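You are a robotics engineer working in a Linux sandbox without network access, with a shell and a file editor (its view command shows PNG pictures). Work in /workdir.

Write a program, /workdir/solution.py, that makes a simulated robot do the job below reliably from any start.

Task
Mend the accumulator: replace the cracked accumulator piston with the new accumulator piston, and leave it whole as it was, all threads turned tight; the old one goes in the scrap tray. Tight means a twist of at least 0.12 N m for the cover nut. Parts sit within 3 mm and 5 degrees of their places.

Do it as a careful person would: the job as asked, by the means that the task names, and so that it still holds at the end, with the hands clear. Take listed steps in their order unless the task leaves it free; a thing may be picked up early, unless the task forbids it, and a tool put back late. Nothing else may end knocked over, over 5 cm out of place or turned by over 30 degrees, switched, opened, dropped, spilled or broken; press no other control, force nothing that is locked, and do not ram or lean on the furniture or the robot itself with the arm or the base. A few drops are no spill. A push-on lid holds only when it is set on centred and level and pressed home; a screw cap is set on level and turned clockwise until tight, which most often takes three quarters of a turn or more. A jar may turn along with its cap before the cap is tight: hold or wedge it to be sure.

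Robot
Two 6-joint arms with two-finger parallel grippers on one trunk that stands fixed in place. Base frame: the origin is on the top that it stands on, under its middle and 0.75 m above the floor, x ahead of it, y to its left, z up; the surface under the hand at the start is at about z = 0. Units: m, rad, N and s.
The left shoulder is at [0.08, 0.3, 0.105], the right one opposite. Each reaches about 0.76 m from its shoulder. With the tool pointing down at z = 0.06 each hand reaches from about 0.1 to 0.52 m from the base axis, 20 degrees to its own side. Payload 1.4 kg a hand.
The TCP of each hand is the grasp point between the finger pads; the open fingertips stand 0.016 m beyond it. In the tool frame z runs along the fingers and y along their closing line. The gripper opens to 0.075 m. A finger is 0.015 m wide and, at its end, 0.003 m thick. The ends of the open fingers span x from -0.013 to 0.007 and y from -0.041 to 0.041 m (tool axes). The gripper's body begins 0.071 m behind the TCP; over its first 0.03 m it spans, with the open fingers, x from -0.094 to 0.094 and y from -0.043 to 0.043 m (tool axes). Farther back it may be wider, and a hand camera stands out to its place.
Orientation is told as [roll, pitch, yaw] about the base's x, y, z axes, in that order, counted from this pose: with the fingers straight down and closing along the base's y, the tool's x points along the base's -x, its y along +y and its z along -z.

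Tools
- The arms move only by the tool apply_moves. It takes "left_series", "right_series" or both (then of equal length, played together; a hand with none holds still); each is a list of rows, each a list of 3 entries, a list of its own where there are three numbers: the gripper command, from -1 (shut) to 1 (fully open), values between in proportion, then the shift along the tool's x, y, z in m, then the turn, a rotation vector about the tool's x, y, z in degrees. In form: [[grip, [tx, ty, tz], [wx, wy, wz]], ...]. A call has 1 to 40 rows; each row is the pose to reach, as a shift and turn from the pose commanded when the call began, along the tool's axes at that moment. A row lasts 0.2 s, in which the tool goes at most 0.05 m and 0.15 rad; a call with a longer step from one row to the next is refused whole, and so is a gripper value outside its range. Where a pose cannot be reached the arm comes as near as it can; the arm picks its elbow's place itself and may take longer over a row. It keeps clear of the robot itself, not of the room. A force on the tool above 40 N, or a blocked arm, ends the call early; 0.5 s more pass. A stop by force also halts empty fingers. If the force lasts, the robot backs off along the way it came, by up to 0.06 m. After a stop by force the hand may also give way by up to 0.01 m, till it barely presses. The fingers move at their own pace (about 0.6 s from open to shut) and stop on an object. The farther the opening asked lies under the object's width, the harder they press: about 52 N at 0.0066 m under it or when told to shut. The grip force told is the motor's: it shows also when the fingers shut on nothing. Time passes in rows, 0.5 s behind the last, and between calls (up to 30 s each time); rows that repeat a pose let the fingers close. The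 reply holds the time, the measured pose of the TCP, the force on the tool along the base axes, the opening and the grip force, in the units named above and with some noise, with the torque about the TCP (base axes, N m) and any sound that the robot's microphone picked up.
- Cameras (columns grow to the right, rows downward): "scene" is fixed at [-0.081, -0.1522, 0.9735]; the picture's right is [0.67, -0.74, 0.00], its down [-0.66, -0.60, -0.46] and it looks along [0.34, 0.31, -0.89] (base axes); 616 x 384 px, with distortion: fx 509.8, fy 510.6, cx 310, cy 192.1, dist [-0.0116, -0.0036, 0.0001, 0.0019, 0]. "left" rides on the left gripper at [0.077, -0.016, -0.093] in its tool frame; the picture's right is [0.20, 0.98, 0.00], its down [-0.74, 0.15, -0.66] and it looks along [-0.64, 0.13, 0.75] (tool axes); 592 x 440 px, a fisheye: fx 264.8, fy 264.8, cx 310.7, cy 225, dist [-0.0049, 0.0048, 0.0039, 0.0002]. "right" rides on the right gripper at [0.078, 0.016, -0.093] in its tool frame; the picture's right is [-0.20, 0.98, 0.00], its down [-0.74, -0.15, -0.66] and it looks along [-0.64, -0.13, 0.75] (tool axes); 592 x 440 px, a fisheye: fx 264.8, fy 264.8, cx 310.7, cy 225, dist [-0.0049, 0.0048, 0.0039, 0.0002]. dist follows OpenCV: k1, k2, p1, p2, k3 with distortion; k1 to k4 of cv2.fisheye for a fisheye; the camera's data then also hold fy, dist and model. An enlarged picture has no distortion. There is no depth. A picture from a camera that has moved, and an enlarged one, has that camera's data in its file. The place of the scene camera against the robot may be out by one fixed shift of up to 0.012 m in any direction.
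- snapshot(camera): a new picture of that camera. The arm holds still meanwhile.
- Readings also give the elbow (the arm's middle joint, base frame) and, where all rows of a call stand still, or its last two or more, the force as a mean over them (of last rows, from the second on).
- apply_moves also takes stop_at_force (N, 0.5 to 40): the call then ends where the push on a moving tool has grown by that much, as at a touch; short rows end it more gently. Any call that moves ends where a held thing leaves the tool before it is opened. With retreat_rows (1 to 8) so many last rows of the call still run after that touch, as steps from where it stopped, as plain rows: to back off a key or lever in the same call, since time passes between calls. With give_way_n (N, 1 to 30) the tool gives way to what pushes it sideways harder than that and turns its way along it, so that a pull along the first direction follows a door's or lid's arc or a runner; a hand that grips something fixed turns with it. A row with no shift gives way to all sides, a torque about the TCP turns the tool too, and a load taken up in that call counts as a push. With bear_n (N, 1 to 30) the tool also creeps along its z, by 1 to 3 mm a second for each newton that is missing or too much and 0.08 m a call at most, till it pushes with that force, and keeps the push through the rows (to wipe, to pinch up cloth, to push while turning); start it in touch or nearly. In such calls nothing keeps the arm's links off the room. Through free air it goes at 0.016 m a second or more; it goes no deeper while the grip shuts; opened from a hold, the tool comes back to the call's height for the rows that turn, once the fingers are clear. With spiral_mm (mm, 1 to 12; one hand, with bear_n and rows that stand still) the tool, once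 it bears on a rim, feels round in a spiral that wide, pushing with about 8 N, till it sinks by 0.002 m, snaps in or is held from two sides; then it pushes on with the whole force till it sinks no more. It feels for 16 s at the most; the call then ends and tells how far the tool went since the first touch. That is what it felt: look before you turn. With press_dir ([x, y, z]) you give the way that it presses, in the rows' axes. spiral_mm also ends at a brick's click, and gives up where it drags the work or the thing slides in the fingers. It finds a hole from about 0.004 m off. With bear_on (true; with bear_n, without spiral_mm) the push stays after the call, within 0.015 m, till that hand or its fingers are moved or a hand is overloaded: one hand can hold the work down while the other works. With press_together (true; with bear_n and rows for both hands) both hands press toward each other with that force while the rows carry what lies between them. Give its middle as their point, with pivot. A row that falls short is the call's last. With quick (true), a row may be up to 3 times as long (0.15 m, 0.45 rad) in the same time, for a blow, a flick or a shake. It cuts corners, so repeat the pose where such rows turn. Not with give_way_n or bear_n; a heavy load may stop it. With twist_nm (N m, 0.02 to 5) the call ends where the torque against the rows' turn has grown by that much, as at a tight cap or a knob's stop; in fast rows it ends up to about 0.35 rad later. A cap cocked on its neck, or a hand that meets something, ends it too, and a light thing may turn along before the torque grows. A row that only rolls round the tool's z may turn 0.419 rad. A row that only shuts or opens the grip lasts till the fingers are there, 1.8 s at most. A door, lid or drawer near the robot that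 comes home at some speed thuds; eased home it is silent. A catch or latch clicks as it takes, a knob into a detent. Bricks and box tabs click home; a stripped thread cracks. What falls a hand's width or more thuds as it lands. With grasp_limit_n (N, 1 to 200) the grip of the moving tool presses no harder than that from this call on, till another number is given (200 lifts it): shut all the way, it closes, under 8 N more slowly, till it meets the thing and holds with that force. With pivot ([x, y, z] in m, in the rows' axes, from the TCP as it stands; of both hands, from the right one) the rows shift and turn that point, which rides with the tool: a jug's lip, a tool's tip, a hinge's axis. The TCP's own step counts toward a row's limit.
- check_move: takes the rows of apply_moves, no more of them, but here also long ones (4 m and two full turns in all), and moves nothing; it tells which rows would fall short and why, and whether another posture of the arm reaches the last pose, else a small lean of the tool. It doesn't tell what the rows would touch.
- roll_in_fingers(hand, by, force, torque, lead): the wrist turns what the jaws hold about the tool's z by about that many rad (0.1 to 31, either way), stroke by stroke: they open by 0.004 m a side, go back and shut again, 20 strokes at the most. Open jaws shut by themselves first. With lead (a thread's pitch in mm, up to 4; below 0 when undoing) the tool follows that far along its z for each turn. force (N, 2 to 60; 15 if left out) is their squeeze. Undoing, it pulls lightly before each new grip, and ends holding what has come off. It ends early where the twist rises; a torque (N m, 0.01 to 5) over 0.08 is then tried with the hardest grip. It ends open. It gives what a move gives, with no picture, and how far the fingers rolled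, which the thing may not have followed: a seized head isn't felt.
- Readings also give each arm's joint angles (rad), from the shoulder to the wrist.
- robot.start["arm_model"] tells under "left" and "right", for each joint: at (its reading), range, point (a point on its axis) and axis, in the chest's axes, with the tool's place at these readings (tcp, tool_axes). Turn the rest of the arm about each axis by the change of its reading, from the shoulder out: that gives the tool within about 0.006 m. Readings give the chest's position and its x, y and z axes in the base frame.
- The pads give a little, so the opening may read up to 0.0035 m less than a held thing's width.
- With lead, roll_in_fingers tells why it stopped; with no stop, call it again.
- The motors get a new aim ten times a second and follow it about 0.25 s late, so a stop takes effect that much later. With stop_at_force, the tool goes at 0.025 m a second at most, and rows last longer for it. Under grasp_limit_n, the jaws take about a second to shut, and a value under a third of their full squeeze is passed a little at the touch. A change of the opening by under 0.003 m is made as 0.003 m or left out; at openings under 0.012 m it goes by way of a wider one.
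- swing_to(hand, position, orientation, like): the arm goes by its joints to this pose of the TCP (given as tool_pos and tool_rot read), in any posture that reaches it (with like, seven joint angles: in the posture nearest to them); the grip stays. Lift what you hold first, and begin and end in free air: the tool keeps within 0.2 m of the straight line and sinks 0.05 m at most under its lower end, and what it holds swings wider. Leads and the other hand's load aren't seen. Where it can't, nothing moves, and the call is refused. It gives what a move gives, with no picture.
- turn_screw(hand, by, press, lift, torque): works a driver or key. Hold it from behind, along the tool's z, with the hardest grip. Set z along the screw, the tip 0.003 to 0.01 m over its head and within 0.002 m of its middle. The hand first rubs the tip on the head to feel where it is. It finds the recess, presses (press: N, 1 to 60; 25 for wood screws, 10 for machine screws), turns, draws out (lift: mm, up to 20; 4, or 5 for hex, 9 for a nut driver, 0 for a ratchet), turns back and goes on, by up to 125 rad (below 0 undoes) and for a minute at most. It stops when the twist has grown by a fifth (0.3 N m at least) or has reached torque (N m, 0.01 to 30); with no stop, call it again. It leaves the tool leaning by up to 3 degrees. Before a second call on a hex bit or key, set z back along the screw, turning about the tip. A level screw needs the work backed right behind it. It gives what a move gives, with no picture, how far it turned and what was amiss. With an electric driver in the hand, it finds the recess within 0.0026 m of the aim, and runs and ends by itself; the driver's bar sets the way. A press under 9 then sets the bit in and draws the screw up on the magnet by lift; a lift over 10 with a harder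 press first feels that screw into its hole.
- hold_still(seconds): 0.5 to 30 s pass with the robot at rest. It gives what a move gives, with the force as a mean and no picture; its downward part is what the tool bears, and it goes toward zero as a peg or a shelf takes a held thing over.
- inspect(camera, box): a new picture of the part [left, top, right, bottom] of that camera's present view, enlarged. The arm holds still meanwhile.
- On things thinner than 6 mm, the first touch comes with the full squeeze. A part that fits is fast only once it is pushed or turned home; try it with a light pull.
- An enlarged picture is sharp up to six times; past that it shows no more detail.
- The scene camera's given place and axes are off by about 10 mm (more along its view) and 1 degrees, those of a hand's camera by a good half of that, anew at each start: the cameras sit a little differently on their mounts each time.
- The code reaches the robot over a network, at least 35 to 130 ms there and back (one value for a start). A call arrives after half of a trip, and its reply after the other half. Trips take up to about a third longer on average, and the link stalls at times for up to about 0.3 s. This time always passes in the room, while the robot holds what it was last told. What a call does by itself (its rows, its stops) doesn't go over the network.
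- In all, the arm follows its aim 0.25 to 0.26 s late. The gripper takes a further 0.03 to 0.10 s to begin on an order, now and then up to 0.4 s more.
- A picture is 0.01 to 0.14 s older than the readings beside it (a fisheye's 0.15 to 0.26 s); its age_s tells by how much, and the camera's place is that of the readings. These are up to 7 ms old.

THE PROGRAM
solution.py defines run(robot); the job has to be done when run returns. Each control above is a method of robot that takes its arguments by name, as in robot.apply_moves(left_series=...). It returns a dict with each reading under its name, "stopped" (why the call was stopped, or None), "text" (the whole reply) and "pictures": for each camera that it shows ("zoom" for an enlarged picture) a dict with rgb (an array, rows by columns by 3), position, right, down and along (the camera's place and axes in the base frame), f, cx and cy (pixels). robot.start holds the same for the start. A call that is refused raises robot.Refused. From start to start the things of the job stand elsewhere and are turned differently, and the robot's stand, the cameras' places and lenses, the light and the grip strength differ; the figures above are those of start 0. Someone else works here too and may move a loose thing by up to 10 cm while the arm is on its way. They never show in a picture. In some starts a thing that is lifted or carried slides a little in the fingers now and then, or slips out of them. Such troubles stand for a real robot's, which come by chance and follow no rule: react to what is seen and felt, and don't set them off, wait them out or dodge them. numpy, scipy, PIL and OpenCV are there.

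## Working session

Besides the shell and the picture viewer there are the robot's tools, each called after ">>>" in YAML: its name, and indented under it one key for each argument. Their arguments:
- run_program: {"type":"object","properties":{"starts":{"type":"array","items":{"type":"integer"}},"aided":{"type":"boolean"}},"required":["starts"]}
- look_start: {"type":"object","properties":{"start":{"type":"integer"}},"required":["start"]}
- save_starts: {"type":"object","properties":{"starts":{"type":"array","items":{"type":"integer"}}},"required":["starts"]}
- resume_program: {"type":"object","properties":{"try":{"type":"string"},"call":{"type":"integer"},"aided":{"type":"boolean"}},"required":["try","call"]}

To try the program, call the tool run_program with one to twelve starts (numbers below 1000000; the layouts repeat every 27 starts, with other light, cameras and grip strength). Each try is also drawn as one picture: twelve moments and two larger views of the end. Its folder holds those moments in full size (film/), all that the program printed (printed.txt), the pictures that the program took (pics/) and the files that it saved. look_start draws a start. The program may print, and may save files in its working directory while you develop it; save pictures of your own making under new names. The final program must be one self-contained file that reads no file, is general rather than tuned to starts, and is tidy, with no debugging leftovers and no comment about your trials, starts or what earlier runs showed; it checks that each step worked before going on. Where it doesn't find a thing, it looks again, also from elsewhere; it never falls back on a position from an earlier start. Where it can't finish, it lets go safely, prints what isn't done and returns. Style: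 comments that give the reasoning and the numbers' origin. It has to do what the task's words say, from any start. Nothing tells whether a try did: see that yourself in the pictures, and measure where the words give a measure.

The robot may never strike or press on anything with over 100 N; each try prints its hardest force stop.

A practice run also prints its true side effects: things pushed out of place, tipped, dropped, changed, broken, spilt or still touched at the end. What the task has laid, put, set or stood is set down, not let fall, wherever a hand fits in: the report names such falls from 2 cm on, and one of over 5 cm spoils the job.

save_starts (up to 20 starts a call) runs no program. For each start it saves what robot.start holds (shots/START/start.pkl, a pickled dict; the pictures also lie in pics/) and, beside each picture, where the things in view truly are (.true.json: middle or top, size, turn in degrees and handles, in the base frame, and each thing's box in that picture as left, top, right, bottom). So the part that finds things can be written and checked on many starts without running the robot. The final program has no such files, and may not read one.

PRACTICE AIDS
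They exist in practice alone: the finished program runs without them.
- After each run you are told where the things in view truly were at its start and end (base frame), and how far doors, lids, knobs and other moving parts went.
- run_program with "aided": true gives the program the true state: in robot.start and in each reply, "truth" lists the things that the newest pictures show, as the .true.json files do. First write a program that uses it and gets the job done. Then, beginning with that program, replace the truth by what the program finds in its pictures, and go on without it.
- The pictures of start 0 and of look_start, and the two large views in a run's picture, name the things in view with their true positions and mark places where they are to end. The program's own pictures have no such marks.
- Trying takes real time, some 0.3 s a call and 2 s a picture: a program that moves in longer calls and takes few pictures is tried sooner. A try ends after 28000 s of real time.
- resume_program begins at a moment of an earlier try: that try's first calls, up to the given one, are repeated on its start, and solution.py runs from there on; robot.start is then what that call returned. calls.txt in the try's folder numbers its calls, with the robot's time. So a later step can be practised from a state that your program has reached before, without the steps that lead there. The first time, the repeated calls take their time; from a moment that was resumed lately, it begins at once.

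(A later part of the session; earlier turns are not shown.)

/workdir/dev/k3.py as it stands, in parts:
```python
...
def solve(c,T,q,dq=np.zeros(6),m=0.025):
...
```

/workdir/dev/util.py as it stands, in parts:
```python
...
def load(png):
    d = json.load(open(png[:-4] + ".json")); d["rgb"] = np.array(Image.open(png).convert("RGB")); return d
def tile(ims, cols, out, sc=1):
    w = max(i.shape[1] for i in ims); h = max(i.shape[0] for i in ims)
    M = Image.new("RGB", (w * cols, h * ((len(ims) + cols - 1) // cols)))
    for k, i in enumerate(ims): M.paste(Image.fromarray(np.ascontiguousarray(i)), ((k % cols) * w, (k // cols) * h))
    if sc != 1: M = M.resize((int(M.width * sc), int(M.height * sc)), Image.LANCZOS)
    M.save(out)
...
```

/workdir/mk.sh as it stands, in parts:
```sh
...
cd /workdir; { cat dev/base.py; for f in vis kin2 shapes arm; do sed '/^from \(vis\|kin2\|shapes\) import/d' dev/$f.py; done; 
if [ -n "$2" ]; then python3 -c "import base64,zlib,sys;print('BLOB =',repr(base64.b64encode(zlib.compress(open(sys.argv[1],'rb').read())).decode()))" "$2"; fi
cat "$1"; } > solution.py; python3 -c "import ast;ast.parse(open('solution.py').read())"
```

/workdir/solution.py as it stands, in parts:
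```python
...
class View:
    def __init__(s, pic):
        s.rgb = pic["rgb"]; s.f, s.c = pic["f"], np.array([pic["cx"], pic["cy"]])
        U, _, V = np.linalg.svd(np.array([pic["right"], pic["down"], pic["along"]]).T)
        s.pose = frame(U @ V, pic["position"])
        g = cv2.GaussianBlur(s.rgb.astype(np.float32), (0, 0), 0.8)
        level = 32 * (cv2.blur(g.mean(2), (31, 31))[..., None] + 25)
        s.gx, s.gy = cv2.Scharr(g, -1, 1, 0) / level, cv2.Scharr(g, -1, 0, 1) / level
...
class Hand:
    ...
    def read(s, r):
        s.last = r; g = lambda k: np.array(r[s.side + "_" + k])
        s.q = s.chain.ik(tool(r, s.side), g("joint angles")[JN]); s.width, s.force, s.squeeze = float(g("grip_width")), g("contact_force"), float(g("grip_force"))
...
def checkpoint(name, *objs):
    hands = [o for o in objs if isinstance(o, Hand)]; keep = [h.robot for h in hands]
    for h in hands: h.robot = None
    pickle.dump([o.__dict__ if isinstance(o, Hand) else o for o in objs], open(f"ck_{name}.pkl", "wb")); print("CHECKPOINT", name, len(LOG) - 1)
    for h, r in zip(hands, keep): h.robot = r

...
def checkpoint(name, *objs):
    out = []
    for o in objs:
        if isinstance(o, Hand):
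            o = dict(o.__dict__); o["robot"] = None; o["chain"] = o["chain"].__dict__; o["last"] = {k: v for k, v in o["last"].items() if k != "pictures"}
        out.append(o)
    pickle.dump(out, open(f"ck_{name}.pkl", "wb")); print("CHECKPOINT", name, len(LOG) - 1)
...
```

```bash
cd /workdir && mkdir -p src && cat > src/a_geom.py <<'E'
import re

import cv2
import numpy as np
from scipy.spatial import ConvexHull
from scipy.spatial.transform import Rotation as Rot

# ---------------------------------------------------------------- poses (4 x 4, m and rad)

DOWN = np.diag([-1.0, 1.0, -1.0])       # the tool's axes with the fingers straight down
THIRD = 2 * np.pi / 3


def frame(R=np.eye(3), p=(0, 0, 0)):
    T = np.eye(4)
    T[:3, :3], T[:3, 3] = R, p
    return T


def turn(x, y, z):
    return Rot.from_rotvec([x, y, z]).as_matrix()


def flat(x, y, z=0.0, yaw=0.0):
    return frame(turn(0, 0, yaw), (x, y, z))


def inv(T):
    return frame(T[:3, :3].T, -T[:3, :3].T @ T[:3, 3])


def put(T, points):
    return np.asarray(points) @ T[:3, :3].T + T[:3, 3]


def step(x):
    """The pose of a shift and a rotation vector; gap() is its inverse."""
    return frame(turn(*x[3:]), x[:3])


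def gap(T):
    return np.r_[T[:3, 3], Rot.from_matrix(T[:3, :3]).as_rotvec()]


def unit(v):
    return v / np.maximum(np.linalg.norm(v, axis=-1, keepdims=True), 1e-12)


def wrap(angle, period=2 * np.pi):
    return (angle + period / 2) % period - period / 2


def raised(T, dz):
    return flat(0, 0, dz) @ T


def yaw_of(T):
    return np.arctan2(T[1, 0] - T[0, 1], T[0, 0] + T[1, 1])


def heading(T):
    """Where a hand faces: its camera looks that way and the fingers widen toward it."""
    return yaw_of(T @ frame(DOWN))


def stance(p, yaw, lean=0.0):
    """A hand at p, facing yaw, with the fingers leaning forward from straight down."""
    return frame(turn(0, 0, yaw) @ turn(0, -lean, 0) @ DOWN, p)


def apart(A, B):
    return np.linalg.norm(A[:2, 3] - B[:2, 3])


def circle(r, n=24, at=(0, 0), phase=0.0):
    a = phase + np.arange(n) * 2 * np.pi / n
    return np.c_[np.cos(a), np.sin(a)] * r + at


def box(x0, x1, y0, y1):
    return np.array([(x0, y0), (x1, y0), (x1, y1), (x0, y1)])

E
cat > src/b_shapes.py <<'E'

# ---------------------------------------------------------------- outline models


class Shape:
    """The edges that a thing shows in a picture, and the convex solids that hide edges."""

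    def __init__(self):
        self.points, self.tangents = np.zeros((0, 3)), np.zeros((0, 3))
        self.solids, self.rods = [], []

    def _mark(self, points, tangents):
        self.points, self.tangents = np.r_[self.points, points], np.r_[self.tangents, tangents]
        return self

    def line(self, a, b, n):
        a, b = np.array(a, float), np.array(b, float)
        return self._mark(a + (b - a) * ((np.arange(n) + 0.5) / n)[:, None], np.tile(unit(b - a), (n, 1)))

    def loop(self, corners, z, pitch):
        for a, b in zip(corners, np.roll(corners, 1, 0)):
            self.line(np.r_[a, z], np.r_[b, z], max(2, int(np.linalg.norm(b - a) / pitch)))
        return self

    def arc(self, r, z, n, at=(0, 0), span=(0, 2 * np.pi)):
        a = span[0] + (np.arange(n) + 0.5) / n * (span[1] - span[0])
        return self._mark(np.c_[r * np.cos(a) + at[0], r * np.sin(a) + at[1], np.full(n, z)],
                          np.c_[-np.sin(a), np.cos(a), np.zeros(n)])

    def prism(self, corners, z0, z1):
        side = unit(np.roll(corners, -1, 0) - corners)
        normal = np.c_[side[:, 1], -side[:, 0], np.zeros(len(side))]
        walls = np.c_[normal, (normal[:, :2] * corners).sum(1)]
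        self.solids.append(np.r_[walls, [[0, 0, 1, z1], [0, 0, -1, -z0]]])
        return self

    def hull(self, points):
        self.solids.append(np.unique(ConvexHull(points).equations.round(7), axis=0) * [1, 1, 1, -1])
        return self

    def rod(self, r, z0, z1, n, at=(0, 0)):
        """An upright cylinder, whose two side edges depend on where it is seen from."""
        self.rods.append((np.array(at), r, z0, z1, n))
        return self.prism(circle(r, 20, at), z0, z1)

    def add(self, other, T=np.eye(4), edges=True):
        if edges:
            self._mark(put(T, other.points), other.tangents @ T[:3, :3].T)
            self.rods += [(put(T, np.r_[c, 0])[:2], r, z0 + T[2, 3], z1 + T[2, 3], n)
                          for c, r, z0, z1, n in other.rods]
        for planes in other.solids:
            normal = planes[:, :3] @ T[:3, :3].T
            self.solids.append(np.c_[normal, planes[:, 3] + normal @ T[:3, 3]])
        return self

    def edges(self, eye):
        """The edge points and their tangents that are in sight from eye."""
        sides = Shape()._mark(self.points, self.tangents)
        for c, r, z0, z1, n in self.rods:
            d = eye[:2] - c
            half = np.arccos(min(1, r / max(np.linalg.norm(d), 1e-6)))
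            for a in np.arctan2(d[1], d[0]) + np.array([half, -half]):
                xy = c + r * np.array([np.cos(a), np.sin(a)])
                sides.line(np.r_[xy, z0], np.r_[xy, z1], n)
        seen = ~self.hides(eye, sides.points)
        return sides.points[seen], sides.tangents[seen]

    def hides(self, eye, points, grow=-0.0002):
        """Which rays from eye to the points pass through a solid, grown by so much."""
        hidden = np.zeros(len(points), bool)
        for planes in self.solids:
            rate = (points - eye) @ planes[:, :3].T
            t = (planes[:, 3] + grow - planes[:, :3] @ eye) / np.where(np.abs(rate) < 1e-12, 1e-12, rate)
            enter, leave = np.where(rate < 0, t, 0).max(1), np.where(rate >= 0, t, 1).min(1)
            hidden |= np.maximum(enter, 0) < np.minimum(leave, 1)
        return hidden


# The parts' sizes were measured from hand-camera pictures. The accumulator's frame has its origin
# on the table under the bore, and x toward the stud opposite the label. Each loose part has its
# origin in the middle of its foot.
STUD_R, STUD_TOP = 0.053, 0.072         # the studs' circle and their tops
SEAT, DECK = 0.052, 0.059               # the cover lies on SEAT, the nuts on DECK
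PISTON_Z, SPRING_Z = 0.028, 0.046       # the feet of the fitted piston and of the spring on it
TRAY_FLOOR = 0.004


def lobed(shape, z0, z1):
    """Adds the three-eared plate that body and cover have in common."""
    a = np.linspace(-1.41, 1.41, 9)
    tip, root = np.c_[STUD_R + 0.012 * np.cos(a), 0.012 * np.sin(a)], np.array([0.0326, 0.0153])
    ear = Shape().prism(np.r_[[root * [1, -1]], tip, [root]], z0, z1)
    for z in (z0, z1):
        ear.line(np.r_[root * [1, -1], z], np.r_[tip[0], z], 10).line(np.r_[root, z], np.r_[tip[-1], z], 10)
        ear.arc(0.012, z, 14, (STUD_R, 0), (a[0], a[-1]))
        if z == z1 or z == 0:
            ear.arc(0.036, z, 16, span=(0.44, THIRD - 0.44))
    for k in range(3):
        shape.add(ear, flat(0, 0, 0, k * THIRD))
    return shape.prism(circle(0.036), z0, z1)


def make_body():
    plate = box(-0.045, 0.045, -0.05, 0.05)
    shape = Shape().prism(plate, 0, 0.0049).loop(plate, 0.0049, 0.004).prism(circle(0.036), 0, SEAT)
    shape.loop(box(-0.0438, -0.0351, -0.028, 0.028), 0.0061, 0.0025)        # the label
    for bolt in box(-0.036, 0.036, -0.041, 0.041):
        shape.arc(0.0065, 0.0068, 12, bolt).prism(circle(0.0048, 8, bolt), 0, 0.0105)
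    for c in circle(STUD_R, 3):
        shape.arc(0.003, STUD_TOP, 12, c)
    return lobed(shape, 0.042, SEAT)


def make_open_body():
    shape = make_body().arc(0.0294, SEAT, 60)                               # the bore's chamfer
    for c in circle(STUD_R, 3):
        shape.rod(0.004, SEAT, STUD_TOP - 0.001, 6, c)
    return shape


def make_cover(holes):
    shape = lobed(Shape(), 0, 0.007).rod(0.019, 0.007, 0.028, 6).prism(circle(0.017), 0.02, 0.030)
    for c in circle(STUD_R, 3) if holes else ():
        shape.arc(0.0046, 0.007, 16, c)
    return shape.arc(0.017, 0.030, 40).arc(0.019, 0.028, 30).arc(0.019, 0.0071, 30)


def make_nut():
    corners = circle(0.0093, 6)
    shape = Shape().prism(corners, 0, 0.0109).loop(corners, 0.0109, 0.0015)
    for c in corners:
        shape.line(np.r_[c, 0.002], np.r_[c, 0.0109], 4)
    return shape.arc(0.0095, 0.0003, 30).arc(0.0042, 0.0109, 20)


def make_piston():
    shape = Shape().rod(0.0275, 0, 0.018, 4).arc(0.0275, 0.018, 70).arc(0.0275, 0.001, 30)
    shape.rod(0.008, 0.018, 0.042, 10).prism(circle(0.006), 0.04, 0.044)
    return shape.arc(0.008, 0.042, 20).arc(0.006, 0.044, 20)


def make_spring():
    shape = Shape().rod(0.0118, 0.001, 0.028, 14)
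    return shape.arc(0.0119, 0.028, 36).arc(0.009, 0.028, 28).arc(0.0119, 0.0015, 30)


def make_fingers(width):
    """Both fingers at that opening, in the tool's frame."""
    shape = Shape()
    for side in (1, -1):
        def corner(x, y, z):
            return np.array([x, side * (width / 2 + y), z])

        def part(p, q, u0, u1, n):
            shape.line(p + (q - p) * u0, p + (q - p) * u1, n)

        near, far = corner(0.0066, -0.0002, 0.016), corner(-0.0065, -0.0002, 0.016)
        slope, root = corner(-0.0377, 0.0012, -0.020), corner(0.0075, 0.002, -0.06)
        tip, knee = corner(0.0066, 0.0027, 0.016), corner(0.0061, 0.0077, -0.0101)
        shoulder = corner(0.0063, 0.020, -0.040)
        part(near, far, 0.15, 0.8, 8)
        part(far, slope, 0.08, 1, 22)
        part(tip, knee, 0.1, 0.95, 14)
        part(knee, shoulder, 0.05, 1, 22)
        part(near, tip, 0.3, 0.7, 2)
        shape.hull([near, far, 2 * slope - far, root, tip, knee, corner(-0.0065, 0.002, 0.016),
                    corner(-0.06, 0.005, -0.056), corner(0.006, 0.0077, -0.06)])
        shape.hull([knee, knee + 1.7 * (shoulder - knee), root, corner(0.006, 0.002, -0.01),
                    corner(-0.04, 0.003, -0.06), corner(-0.04, 0.025, -0.06)])
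    return shape


OPEN_BODY, COVER, NUT = make_open_body(), make_cover(True), make_nut()
PISTON, SPRING = make_piston(), make_spring()
CLOSED_BODY = make_body().add(make_cover(False), flat(0, 0, SEAT))

E
cat > src/c_vision.py <<'E'

# ---------------------------------------------------------------- fitting outlines to pictures


class View:
    """An enlarged (distortion-free) picture with its gradients."""

    def __init__(self, picture):
        self.rgb, self.f = picture["rgb"], picture["f"]
        self.centre = np.array([picture["cx"], picture["cy"]])
        U, _, V = np.linalg.svd(np.array([picture["right"], picture["down"], picture["along"]]).T)
        self.pose = frame(U @ V, picture["position"])
        self.smooth = cv2.GaussianBlur(self.rgb.astype(np.float32), (0, 0), 0.8)
        # Contrast is taken against the local brightness, so that edges in shadow count alike.
        level = 32 * (cv2.blur(self.smooth.mean(2), (31, 31))[..., None] + 25)
        self.gx, self.gy = cv2.Scharr(self.smooth, -1, 1, 0) / level, cv2.Scharr(self.smooth, -1, 0, 1) / level

    def pixel(self, points):
        return self.f * points[..., :2] / np.maximum(points[..., 2:], 1e-3) + self.centre

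    def inside(self, uv):
        return (uv > 3).all(-1) & (uv < np.array(self.rgb.shape[1::-1]) - 4).all(-1)

    @staticmethod
    def sample(image, uv):
        return cv2.remap(image, uv.astype(np.float32), None, cv2.INTER_LINEAR, borderMode=cv2.BORDER_REPLICATE)


def visible(view, shape, T, blockers):
    """The edges of a shape at T (camera frame) that the picture shows; blockers are (shape, pose)."""
    points, tangents = shape.edges(inv(T)[:3, 3])
    seen = put(T, points)
    ok = view.inside(view.pixel(seen)) & (seen[:, 2] > 0.02)
    for other, at in blockers:
        back = inv(at)
        ok &= ~other.hides(back[:3, 3], put(back, seen), 0.0006)
    return points[ok], tangents[ok]


def project(view, T, points, tangents):
    """The edge points' pixels and their normals in the picture."""
    seen = put(T, points)
    uv = view.pixel(seen)
    along = unit(view.pixel(seen + 1e-4 * tangents @ T[:3, :3].T) - uv)
    return uv, along[:, ::-1] * [1, -1]


def peaks(view, uv, normal, reach, keep=5):
    """Along each normal, the offsets (px) and strengths of the strongest edges within reach."""
    offsets, along = np.arange(-reach, reach + 1.0), normal[:, ::-1] * [1, -1]
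    slope = 0
    for k in (-1.5, 0, 1.5):
        at = uv[:, None] + offsets[None, :, None] * normal[:, None] + k * along[:, None]
        slope = slope + (view.sample(view.gx, at) * normal[:, None, :1]
                         + view.sample(view.gy, at) * normal[:, None, 1:]) / 3
    edge = np.sqrt((slope ** 2).mean(2))
    left, mid, right = edge[:, :-2], edge[:, 1:-1], edge[:, 2:]
    top = np.where((mid > left) & (mid >= right), mid, 0)
    best = np.argsort(-top, 1)[:, :keep]
    vertex = (0.5 * (left - right) / np.minimum(left - 2 * mid + right, -1e-9)).clip(-0.5, 0.5)
    return offsets[1:-1][best] + np.take_along_axis(vertex, best, 1), np.take_along_axis(top, best, 1)


def best_shift(view, uv, normal, reach):
    """The shift (px) that lays the most outline points on edges of their own direction."""
    sector = np.round(np.arctan2(normal[:, 1], normal[:, 0]) / np.pi * 8).astype(int) % 8
    score = np.zeros((2 * reach + 1,) * 2, np.float32)
    for k in range(8):
        c, s = float(np.cos(k * np.pi / 8)), float(np.sin(k * np.pi / 8))
        across, along = view.gx * c + view.gy * s, view.gy * c - view.gx * s
        edge = np.maximum(np.sqrt((across ** 2).mean(2)) - np.sqrt((along ** 2).mean(2)), 0)
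        edge = np.pad(cv2.GaussianBlur(edge / (edge + 0.03), (0, 0), 2), reach)
        for u, v in np.round(uv[sector == k]).astype(int):
            score += edge[v:v + 2 * reach + 1, u:u + 2 * reach + 1]
    return np.array(np.unravel_index(score.argmax(), score.shape))[::-1] - reach


def pull(offsets, strengths, now, width):
    """Where the nearby edges draw each point to, and how surely (0 to 1)."""
    weight = strengths / (strengths + 0.03) * np.exp(-0.5 * ((offsets - now[:, None]) / width) ** 2)
    total = weight.sum(1)
    return (weight * offsets).sum(1) / (total + 1e-9), total / (total + 0.1)


def fit(terms, T, x, sigma, widths=(6, 4, 2.5, 1.5, 1, 0.7)):
    """Moves a pose T (camera frame) till the outlines of terms (view, shape, blockers) lie on edges.

    x is the first guess of the move, sigma says how far it may go in the shape's own axes, and the
    catch narrows through widths (px). Gives the pose and the share of the outline that matches.
    """
    sigma = np.array(sigma)
    for width in widths:
        marks = []
        for view, shape, blockers in terms:
            points, tangents = visible(view, shape, T @ step(x), blockers)
            if len(points) < 12:
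                return T, 0.0
            marks.append((view, points, *project(view, T @ step(x), points, tangents)))
        found = [peaks(view, uv, normal, int(3 * width + 3)) for view, _, uv, normal in marks]
        offsets, strengths = (np.concatenate(part) for part in zip(*found))

        def moved(x):
            at = T @ step(x)
            return np.concatenate([((view.pixel(put(at, points)) - uv) * normal).sum(1)
                                   for view, points, uv, normal in marks])

        J = np.array([(moved(x + 1e-6 * e) - moved(x)) / 1e-6 for e in np.eye(6)]).T
        for _ in range(8):
            now = moved(x)
            aim, weight = pull(offsets, strengths, now, width)
            weight = weight / (2 * width + 1) ** 2
            x = x + np.linalg.solve(J.T @ (J * weight[:, None]) + np.diag(sigma ** -2),
                                    J.T @ (weight * (aim - now)) - x / sigma ** 2)
    return T @ step(x), pull(offsets, strengths, moved(x), 1.0)[1].mean()


def locate(view, shape, T, sigma, reach=0, blockers=()):
    """Fits a shape near T (camera frame), first trying all shifts of up to reach pixels."""
    x = np.zeros(6)
    points, tangents = visible(view, shape, T, blockers)
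    if reach and len(points):
        shift = best_shift(view, *project(view, T, points, tangents), reach)
        x[:3] = T[:3, :3].T @ np.r_[shift / view.f * put(T, points)[:, 2].mean(), 0]
    return fit([(view, shape, blockers)], T, x, sigma)

E
cat > src/d_arm.py <<'E'

# ---------------------------------------------------------------- one arm

JOINTS = [0, 1, 3, 4, 5, 6]             # the readings' third joint is a fixed one
# Friction holds each joint till its aim lies this far off (rad; measured by reversing each joint).
STICK = np.array([0.006, 0.020, 0.012, 0.012, 0.0125, 0.012])
FULL = 0.075                            # the gripper's opening


def read_tool(reply, side):
    return frame(Rot.from_euler("xyz", reply[side + "_tool_rot"]).as_matrix() @ DOWN, reply[side + "_tool_pos"])


class Chain:
    """An arm's kinematics, from the robot's own model of it."""

    def __init__(self, start, side):
        model = start["arm_model"][side]
        chest = frame(np.array(start["chest axes"]).T, start["chest position"])
        self.rest, self.range = np.array(model["at"])[JOINTS], np.array(model["range"])[JOINTS].T
        self.points = put(chest, np.array(model["point"])[JOINTS])
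        self.axes = unit(np.array(model["axis"])[JOINTS]) @ chest[:3, :3].T
        U, _, V = np.linalg.svd(np.array(model["tool_axes"]).T)
        self.home, self.base = chest @ frame(U @ V, model["tcp"]), self.points[0, :2]

    def links(self, q):
        """The tool's pose, with the point and the axis of each joint."""
        T, points, axes = np.eye(4), [], []
        turns = Rot.from_rotvec(self.axes * (q - self.rest)[:, None]).as_matrix()
        for p, a, R in zip(self.points, self.axes, turns):
            points.append(put(T, p))
            axes.append(T[:3, :3] @ a)
            T = T @ frame(R, p - R @ p)
        return T @ self.home, np.array(points), np.array(axes)

    def tool(self, q):
        return self.links(q)[0]

    def joints(self, T, q):
        """The joint angles near q that give the pose T, limits aside; None if there are none."""
        for _ in range(25):
            now, points, axes = self.links(q)
            miss = np.r_[T[:3, 3] - now[:3, 3], Rot.from_matrix(T[:3, :3] @ now[:3, :3].T).as_rotvec()]
            if np.abs(miss).max() < 1e-5:
                return q
            J = np.c_[np.cross(axes, now[:3, 3] - points), axes].T
            change = np.linalg.solve(J.T @ J + 1e-7 * np.eye(6), J.T @ miss)
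            q = q + change * min(1, 0.4 / np.abs(change).max())
        return None

    def bearing(self, p):
        return np.arctan2(p[1] - self.base[1], p[0] - self.base[0])

    def span(self, p):
        return np.linalg.norm(p[:2] - self.base)

    def polar(self, T):
        """Bearing, distance, height, lean (two parts) and roll: paths run straight in these."""
        b = self.bearing(T[:3, 3])
        R = turn(0, 0, -b) @ T[:3, :3] @ DOWN
        lean = unit(np.array([-R[1, 2], R[0, 2]])) * np.arccos(min(1, R[2, 2]))
        return np.r_[b, self.span(T[:3, 3]), T[2, 3], lean, yaw_of(frame(turn(*-lean, 0) @ R))]

    def cartesian(self, u):
        return frame(turn(0, 0, u[0]) @ turn(u[3], u[4], 0) @ turn(0, 0, u[5]) @ DOWN,
                     np.r_[self.base + u[1] * np.array([np.cos(u[0]), np.sin(u[0])]), u[2]])


class Hand:
    """Moves one arm to true poses.

    The joints truly stand at their readings plus an offset, which is learnt from pictures of the
    bolted-down accumulator. Each aim is put ahead of the wanted angle by the joint's friction and
    by its sag under load, which is learnt from where it comes to rest.
    """

    def __init__(self, robot, side):
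        self.robot, self.side, self.chain = robot, side, Chain(robot.start, side)
        self.offset, self.sag = np.zeros(6), np.zeros(6)
        self._read(robot.start)
        self.aim, self.opening = self.chain.tool(self.q), self.width
        self.mount = inv(read_tool(robot.start, side)) @ View(robot.start["pictures"][side]).pose

    def _read(self, reply):
        self.reply = reply
        self.q = self.chain.joints(read_tool(reply, self.side), np.array(reply[self.side + "_joint angles"])[JOINTS])
        self.width = reply[self.side + "_grip_width"]

    @property
    def pose(self):
        return self.chain.tool(self.q + self.offset)

    def _joints(self, u):
        """The readings for a polar pose, or None where the wrist's pitch or the elbow forbids it."""
        guess = self.chain.rest.copy()
        guess[0], guess[5] = -u[0], u[5]
        q = self.chain.joints(self.chain.cartesian(u), guess)
        if q is not None:
            q = q - self.offset
            # Room is left for the friction's lead, and the elbow stays clear of being stretched.
            if q[3] < self.chain.range[1, 3] - 0.03 and q[2] > 0.3:
                return q
        return None

    def _solve(self, u):
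        """Far out and high up the fingers cannot point down: leans them outward as little as will do."""
        q, low, high = self._joints(u), 0.0, 0.9
        for _ in range(0 if q is not None else 8):
            lean = (low + high) / 2
            found = self._joints(u - [0, 0, 0, 0, lean, 0])
            q, low, high = (q, lean, high) if found is None else (found, low, lean)
        if q is None:
            raise Stuck("a place is out of the arm's reach")
        return q

    def _rows(self, poses):
        grip = float(np.clip(2 * self.opening / FULL - 1, -1, 1))
        rows, last = [], np.zeros(3)
        for T in poses:
            d = gap(inv(self.aim) @ T)
            other = d[3:] - 2 * np.pi * unit(d[3:])         # the same turn, past half a circle
            last = other if np.linalg.norm(other - last) < np.linalg.norm(d[3:] - last) else d[3:]
            rows.append([grip, d[:3].tolist(), np.degrees(last).tolist()])
        return {self.side + "_series": rows}

    def _send(self, aims, **options):
        """Plays poses as rows, split to a row's limits (0.05 m, 0.15 rad; thrice that if quick)."""
        limit = np.array([0.045, 0.135]) * (3 if options.get("quick") else 1)
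        poses = []
        for A, B in zip([self.aim] + aims, aims):
            d = gap(inv(A) @ B)
            n = max(1, int(np.ceil((np.linalg.norm(d.reshape(2, 3), axis=1) / limit).max())))
            poses += [A @ step(d * (k + 1) / n) for k in range(n)]
        for k in range(0, len(poses), 40):
            self._read(self.robot.apply_moves(**self._rows(poses[k:k + 40]), **options))
            self.aim = poses[k:k + 40][-1]
            if self.reply["stopped"] or "out of reach" in self.reply["text"]:
                self.aim = self.chain.tool(self.q)
                return False
        return True

    def _path(self, goals, pace, swing):
        """The readings along a way through goals, at most pace (m) and swing (rad) apart."""
        way = [self.chain.polar(self.pose)]
        for goal in goals:
            a, b = way[-1], self.chain.polar(goal)
            d = b - a
            length = np.linalg.norm(d[:3] * [max(a[1], b[1]), 1, 1])
            n = int(np.ceil(max(length / pace, (abs(d[0] + d[5]) + 2 * np.linalg.norm(d[3:5])) / swing, 1e-6)))
            way += [a + d * (k + 1) / n for k in range(n)] + [b]    # the repeat keeps the corner
        return np.array([self.q] + [self._solve(u) for u in way[1:]])

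    def move(self, *goals, pace=0.03, swing=0.25, free=True, **options):
        """Goes through the goals; free says that nothing is touched. False if it was stopped."""
        q = self._path(goals, pace, swing)
        way = np.clip(np.diff(q, axis=0) / 0.0005, -1, 1)
        for k in range(1, len(way)):
            if not way[k].any():
                way[k] = way[k - 1]
        aims = np.clip(q[1:] + self.sag + way * STICK, *(self.chain.range + [[0.004], [-0.004]]))
        if swing > 0.135:
            options["quick"] = True
        done = self._send([self.chain.tool(a) for a in aims], **options)
        if done and free:
            left, went = q[-1] - self.q, way[-1] * (self.q - q[max(0, len(q) - 8)]) > 0.003
            # A joint that moved shows its sag; one that stuck is urged on a little.
            self.sag += np.where(went, 0.6 * (aims[-1] - self.q - way[-1] * STICK - self.sag),
                                 0.5 * left.clip(-0.004, 0.004) * (way[-1] * left > 0))
        return done

    def reach(self, goal, tolerance=0.0007, tries=3, **options):
        """Moves, and makes up for what the readings say is missing."""
        for _ in range(tries):
            if not self.move(goal, **options):
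                return False
            if np.linalg.norm((goal - self.pose)[:3, 3] * [1, 1, 0.6]) < tolerance:
                break
        return True

    def grip(self, opening, force=200):
        self.opening = opening
        self._send([self.aim], grasp_limit_n=force)

    def look(self, part=(185, 50, 435, 280)):
        """A picture of the space about the fingertips."""
        return View(self.robot.inspect(camera=self.side, box=list(part))["pictures"]["zoom"])

    def fingers(self):
        return make_fingers(self.width), inv(self.mount)

    def calibrate(self):
        """The camera's given place is some mm off; the fingers that it sees tell where it is."""
        shots = []
        for opening in (FULL, 0.040, 0.014):
            self.grip(opening)
            shots.append((self.look((160, 140, 460, 340)), make_fingers(self.width), ()))
        given, sigma = inv(self.mount), [0.008] * 3 + [0.006] * 3
        rough, _ = locate(*shots[1][:2], given, sigma, 60)
        tool, match = fit(shots, given, gap(inv(given) @ rough), sigma)
        self.mount = inv(tool)
        return match


class Stuck(Exception):
    """The job cannot go on; the text says why."""

E
cat > dev/dbg.py <<'E'

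# ---- development aids
import pickle, traceback
np.set_printoptions(precision=4, suppress=True, linewidth=160)
LOG = []
class Rec:
    def __init__(s, r):
        s._r = r; s.start = r.start; s.Refused = r.Refused; LOG.append(("start", {}, s._strip(r.start)))
    def _strip(s, d):
        return {k: ({c: {a: b for a, b in p.items() if a != "rgb"} for c, p in v.items()} if k == "pictures" else v) for k, v in d.items()}
    def __getattr__(s, n):
        def f(**kw):
            try:
                r = getattr(s._r, n)(**kw)
            except s.Refused as e:
                LOG.append((n, kw, {"refused": str(e)})); raise
            LOG.append((n, kw, s._strip(r)))
            if n == "apply_moves":
                for l in r["text"].split("\n"):
                    if any(k in l for k in ("out of reach", "stopped", "sound", "heard")): print("   !!", len(LOG) - 1, l[:200])
            return r
        return f
def truth(r, name):
    return [t for t in r.get("truth") or [] if name in t["name"] and "centre" in t]
def tell(name, near=None):
    for l in LOG[::-1]:
        if l[2].get("truth"):
            ts = truth(l[2], name)
            if near is not None and ts: ts = [min(ts, key=lambda t: np.linalg.norm(np.array(t["centre"][:2]) - near[:2]))]
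            for t in ts: print("      true", t["name"], t["centre"], t["yaw"], t["tilt"], t["foot_top_z"])
            return ts
def mm(T): return (T[:3, 3] * 1000).round(1).tolist() + np.degrees(gap(T)[3:]).round(1).tolist()
def show(h, tag=""):
    T = h.pose; r = h.reply
    print(len(LOG) - 1, tag, "t", r["time"], "p", (T[:3, 3] * 1000).round(1), "rot", np.degrees(Rot.from_matrix(T[:3, :3] @ DOWN).as_euler("xyz")).round(1), "F", r[h.side + "_contact_force"], "Mz", r[h.side + "_moment"][2], "w", h.width, r[h.side + "_grip_force"])
def unblob(blob):
    import base64, zlib
    return pickle.loads(zlib.decompress(base64.b64decode(blob)))
def run(robot):
    try:
        main(Rec(robot))
    except Exception:
        print(traceback.format_exc()[-900:])
    finally:
        pickle.dump(LOG, open("log.pkl", "wb"))
E
cat > mk2.sh <<'E'
#!/bin/bash
# mk2.sh exp.py [checkpoint.pkl]
cd /workdir; { cat src/[a-d]_*.py dev/dbg.py
if [ -n "$2" ]; then python3 -c "import base64,zlib,sys;print('BLOB =',repr(base64.b64encode(zlib.compress(open(sys.argv[1],'rb').read())).decode()))" "$2"; fi
cat "$1"; } > solution.py; python3 -c "import ast;ast.parse(open('solution.py').read())"
E
chmod +x mk2.sh
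cat > dev/e12.py <<'E'
def old_hand(robot, blob):
    o, A = unblob(blob); h = Hand.__new__(Hand); h.robot = robot; h.side = "left"
    c = Chain.__new__(Chain); k = o["chain"]
    c.rest, c.range, c.points, c.axes, c.home = k["at"], k["range"].T, k["pt"], k["ax"], k["home"]; c.base = c.points[0, :2]
    h.chain = c; h.offset, h.sag, h.aim, h.opening, h.mount = o["dq"], o["centre"], o["cmd"], o["opening"], o["mount"]; h._read(o["last"])
    return h, A
def sight(h, shape, A, blockers=()):
    v = h.look(); T, q = locate(v, shape, inv(h.pose @ h.mount) @ A, (.004, .004, .004, .02, .02, .02), 20, [h.fingers(), *blockers])
    old = h.pose; h.offset = h.chain.joints(A @ inv(T) @ inv(h.mount), h.q + h.offset) - h.q
    h.note = "q %.2f" % q + " shift " + str(((h.pose - old)[:3, 3] * 1000).round(1)); return v
def spot(h, shape, W, reach=25, sig=(.004, .004, .003, .015, .015, .001), phases=(0,)):
    v = h.look(); C = h.pose @ h.mount
    T, q = max((locate(v, shape, inv(C) @ W @ flat(0, 0, 0, a), sig, reach, [h.fingers()]) for a in phases), key=lambda r: r[1])
    print("   spot q %.2f" % q, mm(C @ T)); return C @ T
def travel(h, goal, z=0.125):
    a = h.pose; a[2, 3] = z; b = goal.copy(); b[2, 3] = z
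    h.move(a, b, goal)
def pick(h, shape, W, z, yaw, opening, sig=(.004, .004, .003, .015, .015, .001), A=None, force=200, lean=0, phases=(0,)):
    h.grip(opening); travel(h, stance(W[:3, 3] + [0, 0, z + 0.035], yaw, lean))
    for dz in (0.035, 0.0):
        h.reach(stance(W[:3, 3] + [0, 0, z + dz], yaw, lean), pace=0.01)
        if A is not None: sight(h, OPEN_BODY, A)
        else:
            W = spot(h, shape, W, sig=sig, phases=phases)
            if len(phases) > 1: yaw += wrap(yaw_of(W) - yaw, np.pi / 3); phases = (0,)
    h.reach(stance(W[:3, 3] + [0, 0, z], yaw, lean), pace=0.01, tries=2)
    h.grip(0, force); show(h, "shut"); h.held = inv(h.pose) @ W; h.held[1, 3] = 0; print("   held", mm(h.held @ frame(DOWN)))
def inhand(h, shape, v, sig=(.0015, .0005, .001, .02, .02, .001)):
    T, q = locate(v, shape, inv(h.mount) @ h.held, sig, 0, [h.fingers()]); h.held = h.mount @ T
    print("   held q %.2f" % q, mm(h.held @ frame(DOWN))); return T
def over(h, shape, body, A, W, yaw=None, tries=4, sig=(.0015, .0005, .001, .02, .02, .001), lean=0):
    for i in range(tries):
        G = W @ inv(h.held) if yaw is None else stance(W[:3, 3] - stance([0, 0, 0], yaw, lean)[:3, :3] @ h.held[:3, 3], yaw, lean)
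        h.reach(G, tries=2, tolerance=0.0005, pace=0.01)
        v = sight(h, body, A, [(shape, inv(h.mount) @ h.held)]); inhand(h, shape, v, sig)
        e = (h.pose @ h.held)[:3, 3] - W[:3, 3]; print("   off", (e * 1000).round(1), h.note)
        if np.linalg.norm(e[:2]) < 0.0006: break
def down(h, d, pace=0.003, **kw):
    h.move(raised(h.pose, -d), pace=pace, free=False, swing=0.1, **kw); show(h, "down"); print("      part at", mm(h.pose @ h.held))
def lay(h, xy, z, yaw=None, opening=0.032, lean=0):
    if yaw is None: yaw = h.chain.bearing(xy)
    travel(h, stance(np.r_[xy, z + 0.015], yaw, lean))
    h.move(stance(np.r_[xy, z - 0.003], yaw, lean), pace=0.004, free=False); show(h, "set")
    h.grip(opening); h.move(raised(h.pose, 0.03), pace=0.01)
def main(robot):
    h, A = old_hand(robot, BLOB)
    c = A[:3, 3]; b = h.chain.bearing(c); y = np.radians(-90 + 60)
    h.grip(0.056)
    h.reach(stance(c + [0, 0, 0.105], y)); sight(h, CLOSED_BODY, A)
    h.reach(stance(c + [0, 0, 0.079], y), pace=0.008); h.grip(0)
    h.move(raised(h.pose, 0.04), pace=0.005, free=False)
    lay(h, (0.25, 0.21), 0.027, yaw=y, opening=0.056)
    print("SPRING")
    pick(h, SPRING, A @ flat(0, 0, 0.046), 0.028, b, 0.045, A=A, force=15)
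    h.move(raised(h.pose, 0.04), pace=0.005, free=False); inhand(h, SPRING, sight(h, OPEN_BODY, A)); tell("spring")
    lay(h, (0.35, 0.12), 0.028, opening=0.045)
    print("OLD")
    pick(h, PISTON, A @ flat(0, 0, 0.028), 0.043, b, 0.04, A=A, lean=0.2)
    h.move(raised(h.pose, 0.04), pace=0.005, free=False); inhand(h, PISTON, sight(h, OPEN_BODY, A, [(PISTON, inv(h.mount) @ h.held)])); tell("cracked")
    lay(h, (0.217, -0.083), 0.047, opening=0.04, lean=0.2); h.look(); tell("cracked")
    travel(h, stance(np.r_[c[:2] + 0.06 * np.array([np.cos(b), np.sin(b)]), 0.12], b)); sight(h, OPEN_BODY, A); tell("spring")
    print("NEW")
    W = flat(0.348, -0.027); bb = h.chain.bearing(W[:3, 3])
    pick(h, PISTON, W, 0.043, bb, 0.04, lean=0.2); tell("new")
    travel(h, stance(c + [0, 0, 0.122], b, 0.2), 0.13)
    sight(h, OPEN_BODY, A, [(PISTON, inv(h.mount) @ h.held)])
    over(h, PISTON, OPEN_BODY, A, A @ flat(0, 0, 0.056), b, lean=0.2); tell("new")
    for d in (0.01, 0.01, 0.010, 0.004):
        down(h, d); sight(h, OPEN_BODY, A); tell("new")
    h.grip(0.04); h.move(stance(c + [0, 0, 0.115], b), pace=0.01); sight(h, OPEN_BODY, A); tell("new")
    print("SPRING BACK")
    W = flat(0.35, 0.12); bb = h.chain.bearing(W[:3, 3])
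    pick(h, SPRING, W, 0.028, bb, 0.045, force=15); tell("spring")
    travel(h, stance(c + [0, 0, 0.118], b))
    sight(h, OPEN_BODY, A, [(SPRING, inv(h.mount) @ h.held)])
    over(h, SPRING, OPEN_BODY, A, A @ flat(0, 0, 0.076), b); tell("spring")
    for d in (0.01, 0.01, 0.012):
        down(h, d); sight(h, OPEN_BODY, A); tell("spring")
    h.grip(0.045); h.move(stance(c + [0, 0, 0.115], b), pace=0.01); sight(h, OPEN_BODY, A); tell("spring")
    print("COVER BACK")
    sg = (.002, .001, .001, .02, .02, .02)
    pick(h, COVER, flat(0.25, 0.21), 0.027, y, 0.056, sig=(.004, .004, .003, .03, .03, .05)); tell("accumulator cover")
    travel(h, stance(c + [0, 0, 0.122], y))
    sight(h, OPEN_BODY, A, [(COVER, inv(h.mount) @ h.held)])
    over(h, COVER, OPEN_BODY, A, A @ flat(0, 0, 0.080), sig=sg); tell("accumulator cover")
    for d in (0.006, 0.006, 0.018):
        down(h, d); sight(h, OPEN_BODY, A, [(COVER, inv(h.mount) @ h.held)]); print(h.note); tell("accumulator cover")
    h.grip(0.056); h.move(stance(c + [0, 0, 0.115], y), pace=0.01); sight(h, CLOSED_BODY, A); tell("accumulator cover")
    print("NUT BACK")
    W = flat(0.332, 0.201); bb = h.chain.bearing(W[:3, 3]); sg = (.0015, .0005, .001, .03, .03, .1)
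    pick(h, NUT, W, 0.0185, bb, 0.032, sig=(.004, .004, .003, .02, .02, .2), phases=(0, .35, .7)); tell("nut", W[:3, 3])
    S = A @ flat(STUD_R, 0, 0); p = S[:3, 3]; y1 = np.radians(30); y0 = y1 - np.pi
    travel(h, stance(p + [0, 0, 0.11], y1)); sight(h, CLOSED_BODY, A)
    over(h, NUT, CLOSED_BODY, A, S @ flat(0, 0, 0.075), y1, sig=sg); tell("nut", p)
    for d in (0.005, 0.006):
        down(h, d, 0.002); inhand(h, NUT, sight(h, CLOSED_BODY, A), sg); tell("nut", p)
    z = h.pose[2, 3] - 0.003
    for i in range(3):
        h.move(stance(np.r_[p[:2], z - 0.0006], y0), swing=0.13, free=False); show(h, "turned")
        sight(h, CLOSED_BODY, A); tell("nut", p)
        h.grip(0.032); h.move(stance(np.r_[p[:2], z + 0.014], y0), stance(np.r_[p[:2], z + 0.014], y1))
        sight(h, CLOSED_BODY, A); z = tell("nut", p)[0]["foot_top_z"][0] + 0.0185
        h.move(stance(np.r_[p[:2], z], y1), pace=0.008); h.grip(0)
E
./mk2.sh dev/e12.py runs/011_start6/ck_a.pkl; python3 - <<'E'
import sys,time; sys.path.insert(0,'/workdir')
from solution import *
class R: start=pickle.load(open('/workdir/shots/6/start.pkl','rb'))
h=Hand(R,'left'); print(mm(h.mount))
t=time.time()
for r in (0.12,0.3,0.4,0.45,0.5,0.55,0.6,0.65):
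  o=[]
  for z in (0.02,0.045,0.13):
    for roll in (0,1.8):
        try: q=h._solve(np.array([-0.7,r,z,0,0,roll])); T=h.chain.tool(q); o.append((round(float(np.degrees(np.arccos(-T[2,2])))),round(float(q[2]),2)))
        except Stuck: o.append(None)
  print(r,o)
print(time.time()-t)
T=stance([.3,.1,.1],-2.5,0.3); print(np.abs(h.chain.cartesian(h.chain.polar(T))-T).max(), heading(T))
E
```

```text
[78.3, -16.1, -93.8, -34.3, -28.0, 74.7]<stdin>:10: RuntimeWarning: invalid value encountered in arccos
Traceback (most recent call last):
  File "<stdin>", line 10, in <module>
ValueError: cannot convert float NaN to integer
```

```bash
cd /workdir && python3 - <<'E'
import sys,time; sys.path.insert(0,'/workdir')
from solution import *
class R: start=pickle.load(open('/workdir/shots/6/start.pkl','rb'))
h=Hand(R,'left')
t=time.time()
for r in (0.12,0.3,0.4,0.45,0.5,0.55,0.6,0.65):
  o=[]
  for z in (0.02,0.045,0.13):
    for roll in (0,1.8):
        try: q=h._solve(np.array([-0.7,r,z,0,0,roll])); T=h.chain.tool(q); o.append((round(float(np.degrees(np.arccos(min(1,-T[2,2]))))),round(float(q[2]),2)))
        except Stuck: o.append(None)
  print(r,o)
print(time.time()-t)
T=stance([.3,.1,.1],-2.5,0.3); print(np.abs(h.chain.cartesian(h.chain.polar(T))-T).max(), heading(T))
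for k in (0,9,11,20):
  class R: start=pickle.load(open(f'/workdir/shots/{k}/start.pkl','rb'))
  for s in ('left','right'):
    h=Hand(R,s); print(k,s,h.chain.rest,h.chain.axes[[0,5]].round(2).tolist(),h.q-h._solve(h.chain.polar(h.pose)),mm(h.mount))
E
```

```text
0.12 [(0, 2.54), (0, 2.66), (0, 2.46), (0, 2.57), (0, 2.13), (2, 2.24)]
0.3 [(0, 1.84), (0, 2.07), (0, 1.78), (0, 2.01), (0, 1.49), (0, 1.72)]
0.4 [(0, 1.25), (0, 1.59), (0, 1.18), (0, 1.52), (4, 0.91), (0, 1.21)]
0.45 [(0, 0.76), (0, 1.27), (0, 0.62), (0, 1.19), (11, 0.63), (3, 0.92)]
0.5 [(8, 0.32), (0, 0.79), (10, 0.36), (0, 0.66), (19, 0.3), (9, 0.65)]
0.55 [(20, 0.36), (7, 0.36), (21, 0.32), (9, 0.33), (30, 0.35), (18, 0.36)]
0.6 [(31, 0.37), (18, 0.31), (32, 0.32), (20, 0.33), (40, 0.33), (28, 0.34)]
0.65 [(42, 0.34), (30, 0.33), (44, 0.35), (32, 0.35), (51, 0.3), (39, 0.31)]
0.498781681060791
4.996003610813204e-16 -2.5
0 left [0.008  0.4395 1.3287 1.3842 1.5588 0.0136] [[0.0, 0.0, -1.0], [0.01, 0.01, 1.0]] [-0.  0. -0.  0. -0. -0.] [76.9, -15.2, -93.6, -34.4, -27.9, 74.7]
0 right [0.0094 0.4484 1.2867 1.4265 1.5617 0.014 ] [[0.0, 0.0, 1.0], [-0.02, 0.01, -1.0]] [ 0.  0. -0.  0. -0.  0.] [77.8, 15.9, -93.9, -29.6, -36.3, 96.8]
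9 left [0.0077 0.454  1.2036 1.4963 1.5614 0.0148] [[0.0, 0.0, -1.0], [0.01, 0.01, 1.0]] [ 0.      0.     -0.0001  0.     -0.      0.    ] [77.8, -17.2, -93.5, -34.3, -28.0, 74.7]
9 right [ 0.1726 -0.1696  1.2992  1.5115  1.5258  0.178 ] [[0.0, 0.0, 1.0], [0.46, 0.13, -0.88]] [ 0.0003  0.007  -0.0082  0.0082  0.0005  0.    ] [77.0, 16.2, -93.5, -29.5, -36.3, 96.8]
11 left [0.012  0.0747 1.787  1.2867 1.5584 0.0162] [[0.0, 0.0, -1.0], [0.01, 0.01, 1.0]] [ 0.  0. -0.  0. -0.  0.] [77.1, -17.1, -93.7, -34.3, -27.8, 74.6]
11 right [0.0075 0.4534 1.2832 1.4268 1.5612 0.0155] [[0.0, 0.0, 1.0], [-0.02, 0.01, -1.0]] [ 0.  0. -0.  0.  0.  0.] [77.5, 16.2, -93.5, -29.6, -36.2, 96.7]
20 left [0.0086 0.4405 1.327  1.3854 1.5596 0.0147] [[0.0, 0.0, -1.0], [0.01, 0.01, 1.0]] [-0.  0. -0.  0.  0. -0.] [77.1, -16.8, -93.6, -34.3, -28.1, 74.6]
20 right [0.0094 0.4512 1.2833 1.4277 1.5575 0.0154] [[0.0, 0.0, 1.0], [-0.02, 0.01, -1.0]] [ 0.  0. -0.  0.  0.  0.] [77.3, 16.1, -93.6, -29.6, -36.3, 96.8]
```

```bash
cd /workdir && python3 - <<'E'
s=open('src/d_arm.py').read()
s=s.replace("        guess[0], guess[5] = -u[0], u[5]\n","        guess[[0, 5]] = self.chain.axes[0, 2] * u[[0, 5]] * [1, -1]        # the two arms are mirrored\n")
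open('src/d_arm.py','w').write(s)
E
./mk2.sh dev/e12.py runs/011_start6/ck_a.pkl
```

```text
(no output)
```

>>> resume_program:
  try: "011_start6"
  call: 317
  aided: true

```text
start 6: the program ran to its end; ended at 685 s after 203 calls; force stops 0; side effects: cover nut is still touched; picture: runs/016_start6/film.png
truly, at the start (base frame, m): new accumulator piston middle [0.348, -0.027, 0.022], turned -148.0 degrees; accumulator cover middle [0.248, 0.08, 0.067], turned -90.0 degrees; cover nut middle [0.288, 0.08, 0.065], turned -90.0 degrees; cover nut middle [0.208, 0.126, 0.065], turned -90.0 degrees; cover nut middle [0.209, 0.034, 0.065], turned -90.0 degrees; scrap tray top [0.217, -0.083, 0.004], turned -157.0 degrees; pump cover middle [0.31, -0.35, 0.012], turned -90.0 degrees; leaflet middle [0.542, 0.11, 0.133], turned -95.0 degrees; outer rotor middle [0.2, -0.375, 0.006], turned -90.0 degrees; leaflet middle [0.564, -0.52, 0.133], turned -90.0 degrees; pump dowel middle [0.355, -0.555, 0.017], turned -90.0 degrees; pump body middle [0.235, -0.52, 0.018], turned -90.0 degrees; scrap tray middle [0.217, -0.083, 0.014], turned -157.0 degrees; pump dowel middle [0.355, -0.595, 0.017], turned -90.0 degrees; inner rotor middle [0.365, 0.6, 0.028], turned -92.0 degrees; pump screw middle [0.355, -0.635, 0.014], turned -90.0 degrees
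truly, at the end (base frame, m): new accumulator piston middle [0.234, 0.079, 0.051], turned -152.0 degrees; narrow spring middle [0.234, 0.078, 0.062], turned -85.0 degrees; accumulator cover middle [0.23, 0.286, 0.015], turned -86.0 degrees; cover nut middle [0.288, 0.08, 0.071], turned -177.0 degrees; cover nut middle [0.327, 0.258, 0.006], turned 43.0 degrees; cover nut middle [0.326, 0.306, 0.006], turned 48.0 degrees; cracked accumulator piston middle [0.214, -0.08, 0.026], turned -107.0 degrees; scrap tray top [0.217, -0.083, 0.004], turned -157.0 degrees; pump cover middle [0.31, -0.35, 0.012], turned -90.0 degrees; scrap tray middle [0.217, -0.083, 0.014], turned -157.0 degrees; outer rotor middle [0.2, -0.375, 0.006], turned -90.0 degrees; leaflet middle [0.542, 0.11, 0.133], turned -95.0 degrees; leaflet middle [0.564, -0.52, 0.133], turned -90.0 degrees; pump dowel middle [0.355, -0.555, 0.017], turned -90.0 degrees; pump body middle [0.235, -0.52, 0.018], turned -90.0 degrees; pump dowel middle [0.355, -0.595, 0.017], turned -90.0 degrees
.6  78.   93.7] rot [  1.3  -1.4 -28.9] F [-0.6, -0.8, 4.9] Mz 0.01 w 0.0 38.2
      part at [235.8, 79.4, 64.6, 0.1, 1.4, 1.0]
q 0.87 shift [-0.1 -0.3 -0.3]
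      true accumulator cover [0.23, 0.286, 0.015] -86.0 0 [0.0, 0.03]
150 down t 613.9 p [238.7  77.5  92. ] rot [  1.   -2.2 -28.9] F [1.5, -4.1, 17.6] Mz 0.0 w 0.0 38.0
      part at [236.2, 78.6, 62.9, -0.6, 0.8, 1.0]
q 0.87 shift [-0.   0.2  0.6]
      true accumulator cover [0.23, 0.286, 0.015] -86.0 0 [0.0, 0.03]
      true accumulator cover [0.23, 0.286, 0.015] -86.0 0 [0.0, 0.03]
NUT BACK
   spot q 0.87 [339.1, 195.7, 2.0, 0.1, 0.4, 35.2]
   spot q 0.84 [341.0, 195.4, 2.3, 0.1, 0.8, 34.3]
167 shut t 630.8 p [338.  196.8  24.5] rot [  0.9   0.6 -25.5] F [-0.3, 0.1, 8.3] Mz 0.06 w 0.0174 52.8
   held [-3.5, 0.0, 22.1, 1.2, 0.8, -59.8]
      true cover nut [0.333, 0.202, 0.006] -58.0 2 [0.0, 0.012]
   held q 0.80 [-3.9, 0.7, 22.2, 0.8, 1.1, -60.0]
   off [2.4 2.  0.1] q 0.65 shift [ 2.2  1.  -1.5]
   held q 0.80 [-3.7, 0.8, 22.3, 0.7, 1.0, -60.3]
   off [-0.8  0.2  0.6] q 0.66 shift [ 0.1 -0.1  1.6]
   held q 0.82 [-3.8, 0.8, 22.2, 0.2, 1.0, -59.8]
   off [-0.  -0.5  0.5] q 0.64 shift [-0.1 -0.9 -0.4]
      true cover nut [0.286, 0.076, 0.078] -1.0 3 [0.071, 0.084]
179 down t 642.1 p [285.5  76.3  97.2] rot [-0.3  0.  30.1] F [2.9, -1.4, 9.0] Mz -0.05 w 0.0174 53.0
      part at [288.4, 78.7, 75.0, -0.8, 1.1, 89.8]
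   held q 0.80 [-3.8, 0.8, 22.2, -0.2, 1.2, -59.5]
      true cover nut [0.286, 0.076, 0.077] -1.0 3 [0.071, 0.084]
181 down t 644.0 p [285.1  76.6  97.6] rot [-0.   0.1 30.2] F [2.3, -0.3, 9.8] Mz -0.01 w 0.0174 52.9
      part at [287.9, 79.1, 75.4, -0.1, 1.4, 89.7]
   held q 0.79 [-3.7, 0.7, 22.2, -0.5, 1.3, -59.3]
      true cover nut [0.286, 0.076, 0.077] -1.0 3 [0.071, 0.084]
183 turned t 650.2 p [288.6  79.7  95.3] rot [   0.6    0.2 -149.1] F [3.9, -4.3, 2.9] Mz 0.07 w 0.0174 53.2
      true cover nut [0.287, 0.079, 0.077] -180.0 2 [0.071, 0.083]
      true cover nut [0.288, 0.08, 0.072] 179.0 0 [0.067, 0.078]
190 turned t 663.8 p [289.5  80.5  81.5] rot [  -0.4    0.4 -148.4] F [0.7, 0.2, -3.2] Mz 0.09 w 0.0174 52.8
      true cover nut [0.288, 0.08, 0.071] 1.0 0 [0.066, 0.077]
      true cover nut [0.288, 0.08, 0.071] 1.0 0 [0.066, 0.077]
197 turned t 677.0 p [288.7  80.5  84.4] rot [  -0.     0.1 -148.3] F [1.6, -0.7, 1.6] Mz 0.11 w 0.0142 52.9
      true cover nut [0.288, 0.08, 0.071] -177.0 0 [0.065, 0.076]
      true cover nut [0.288, 0.08, 0.071] -177.0 0 [0.065, 0.076]
```

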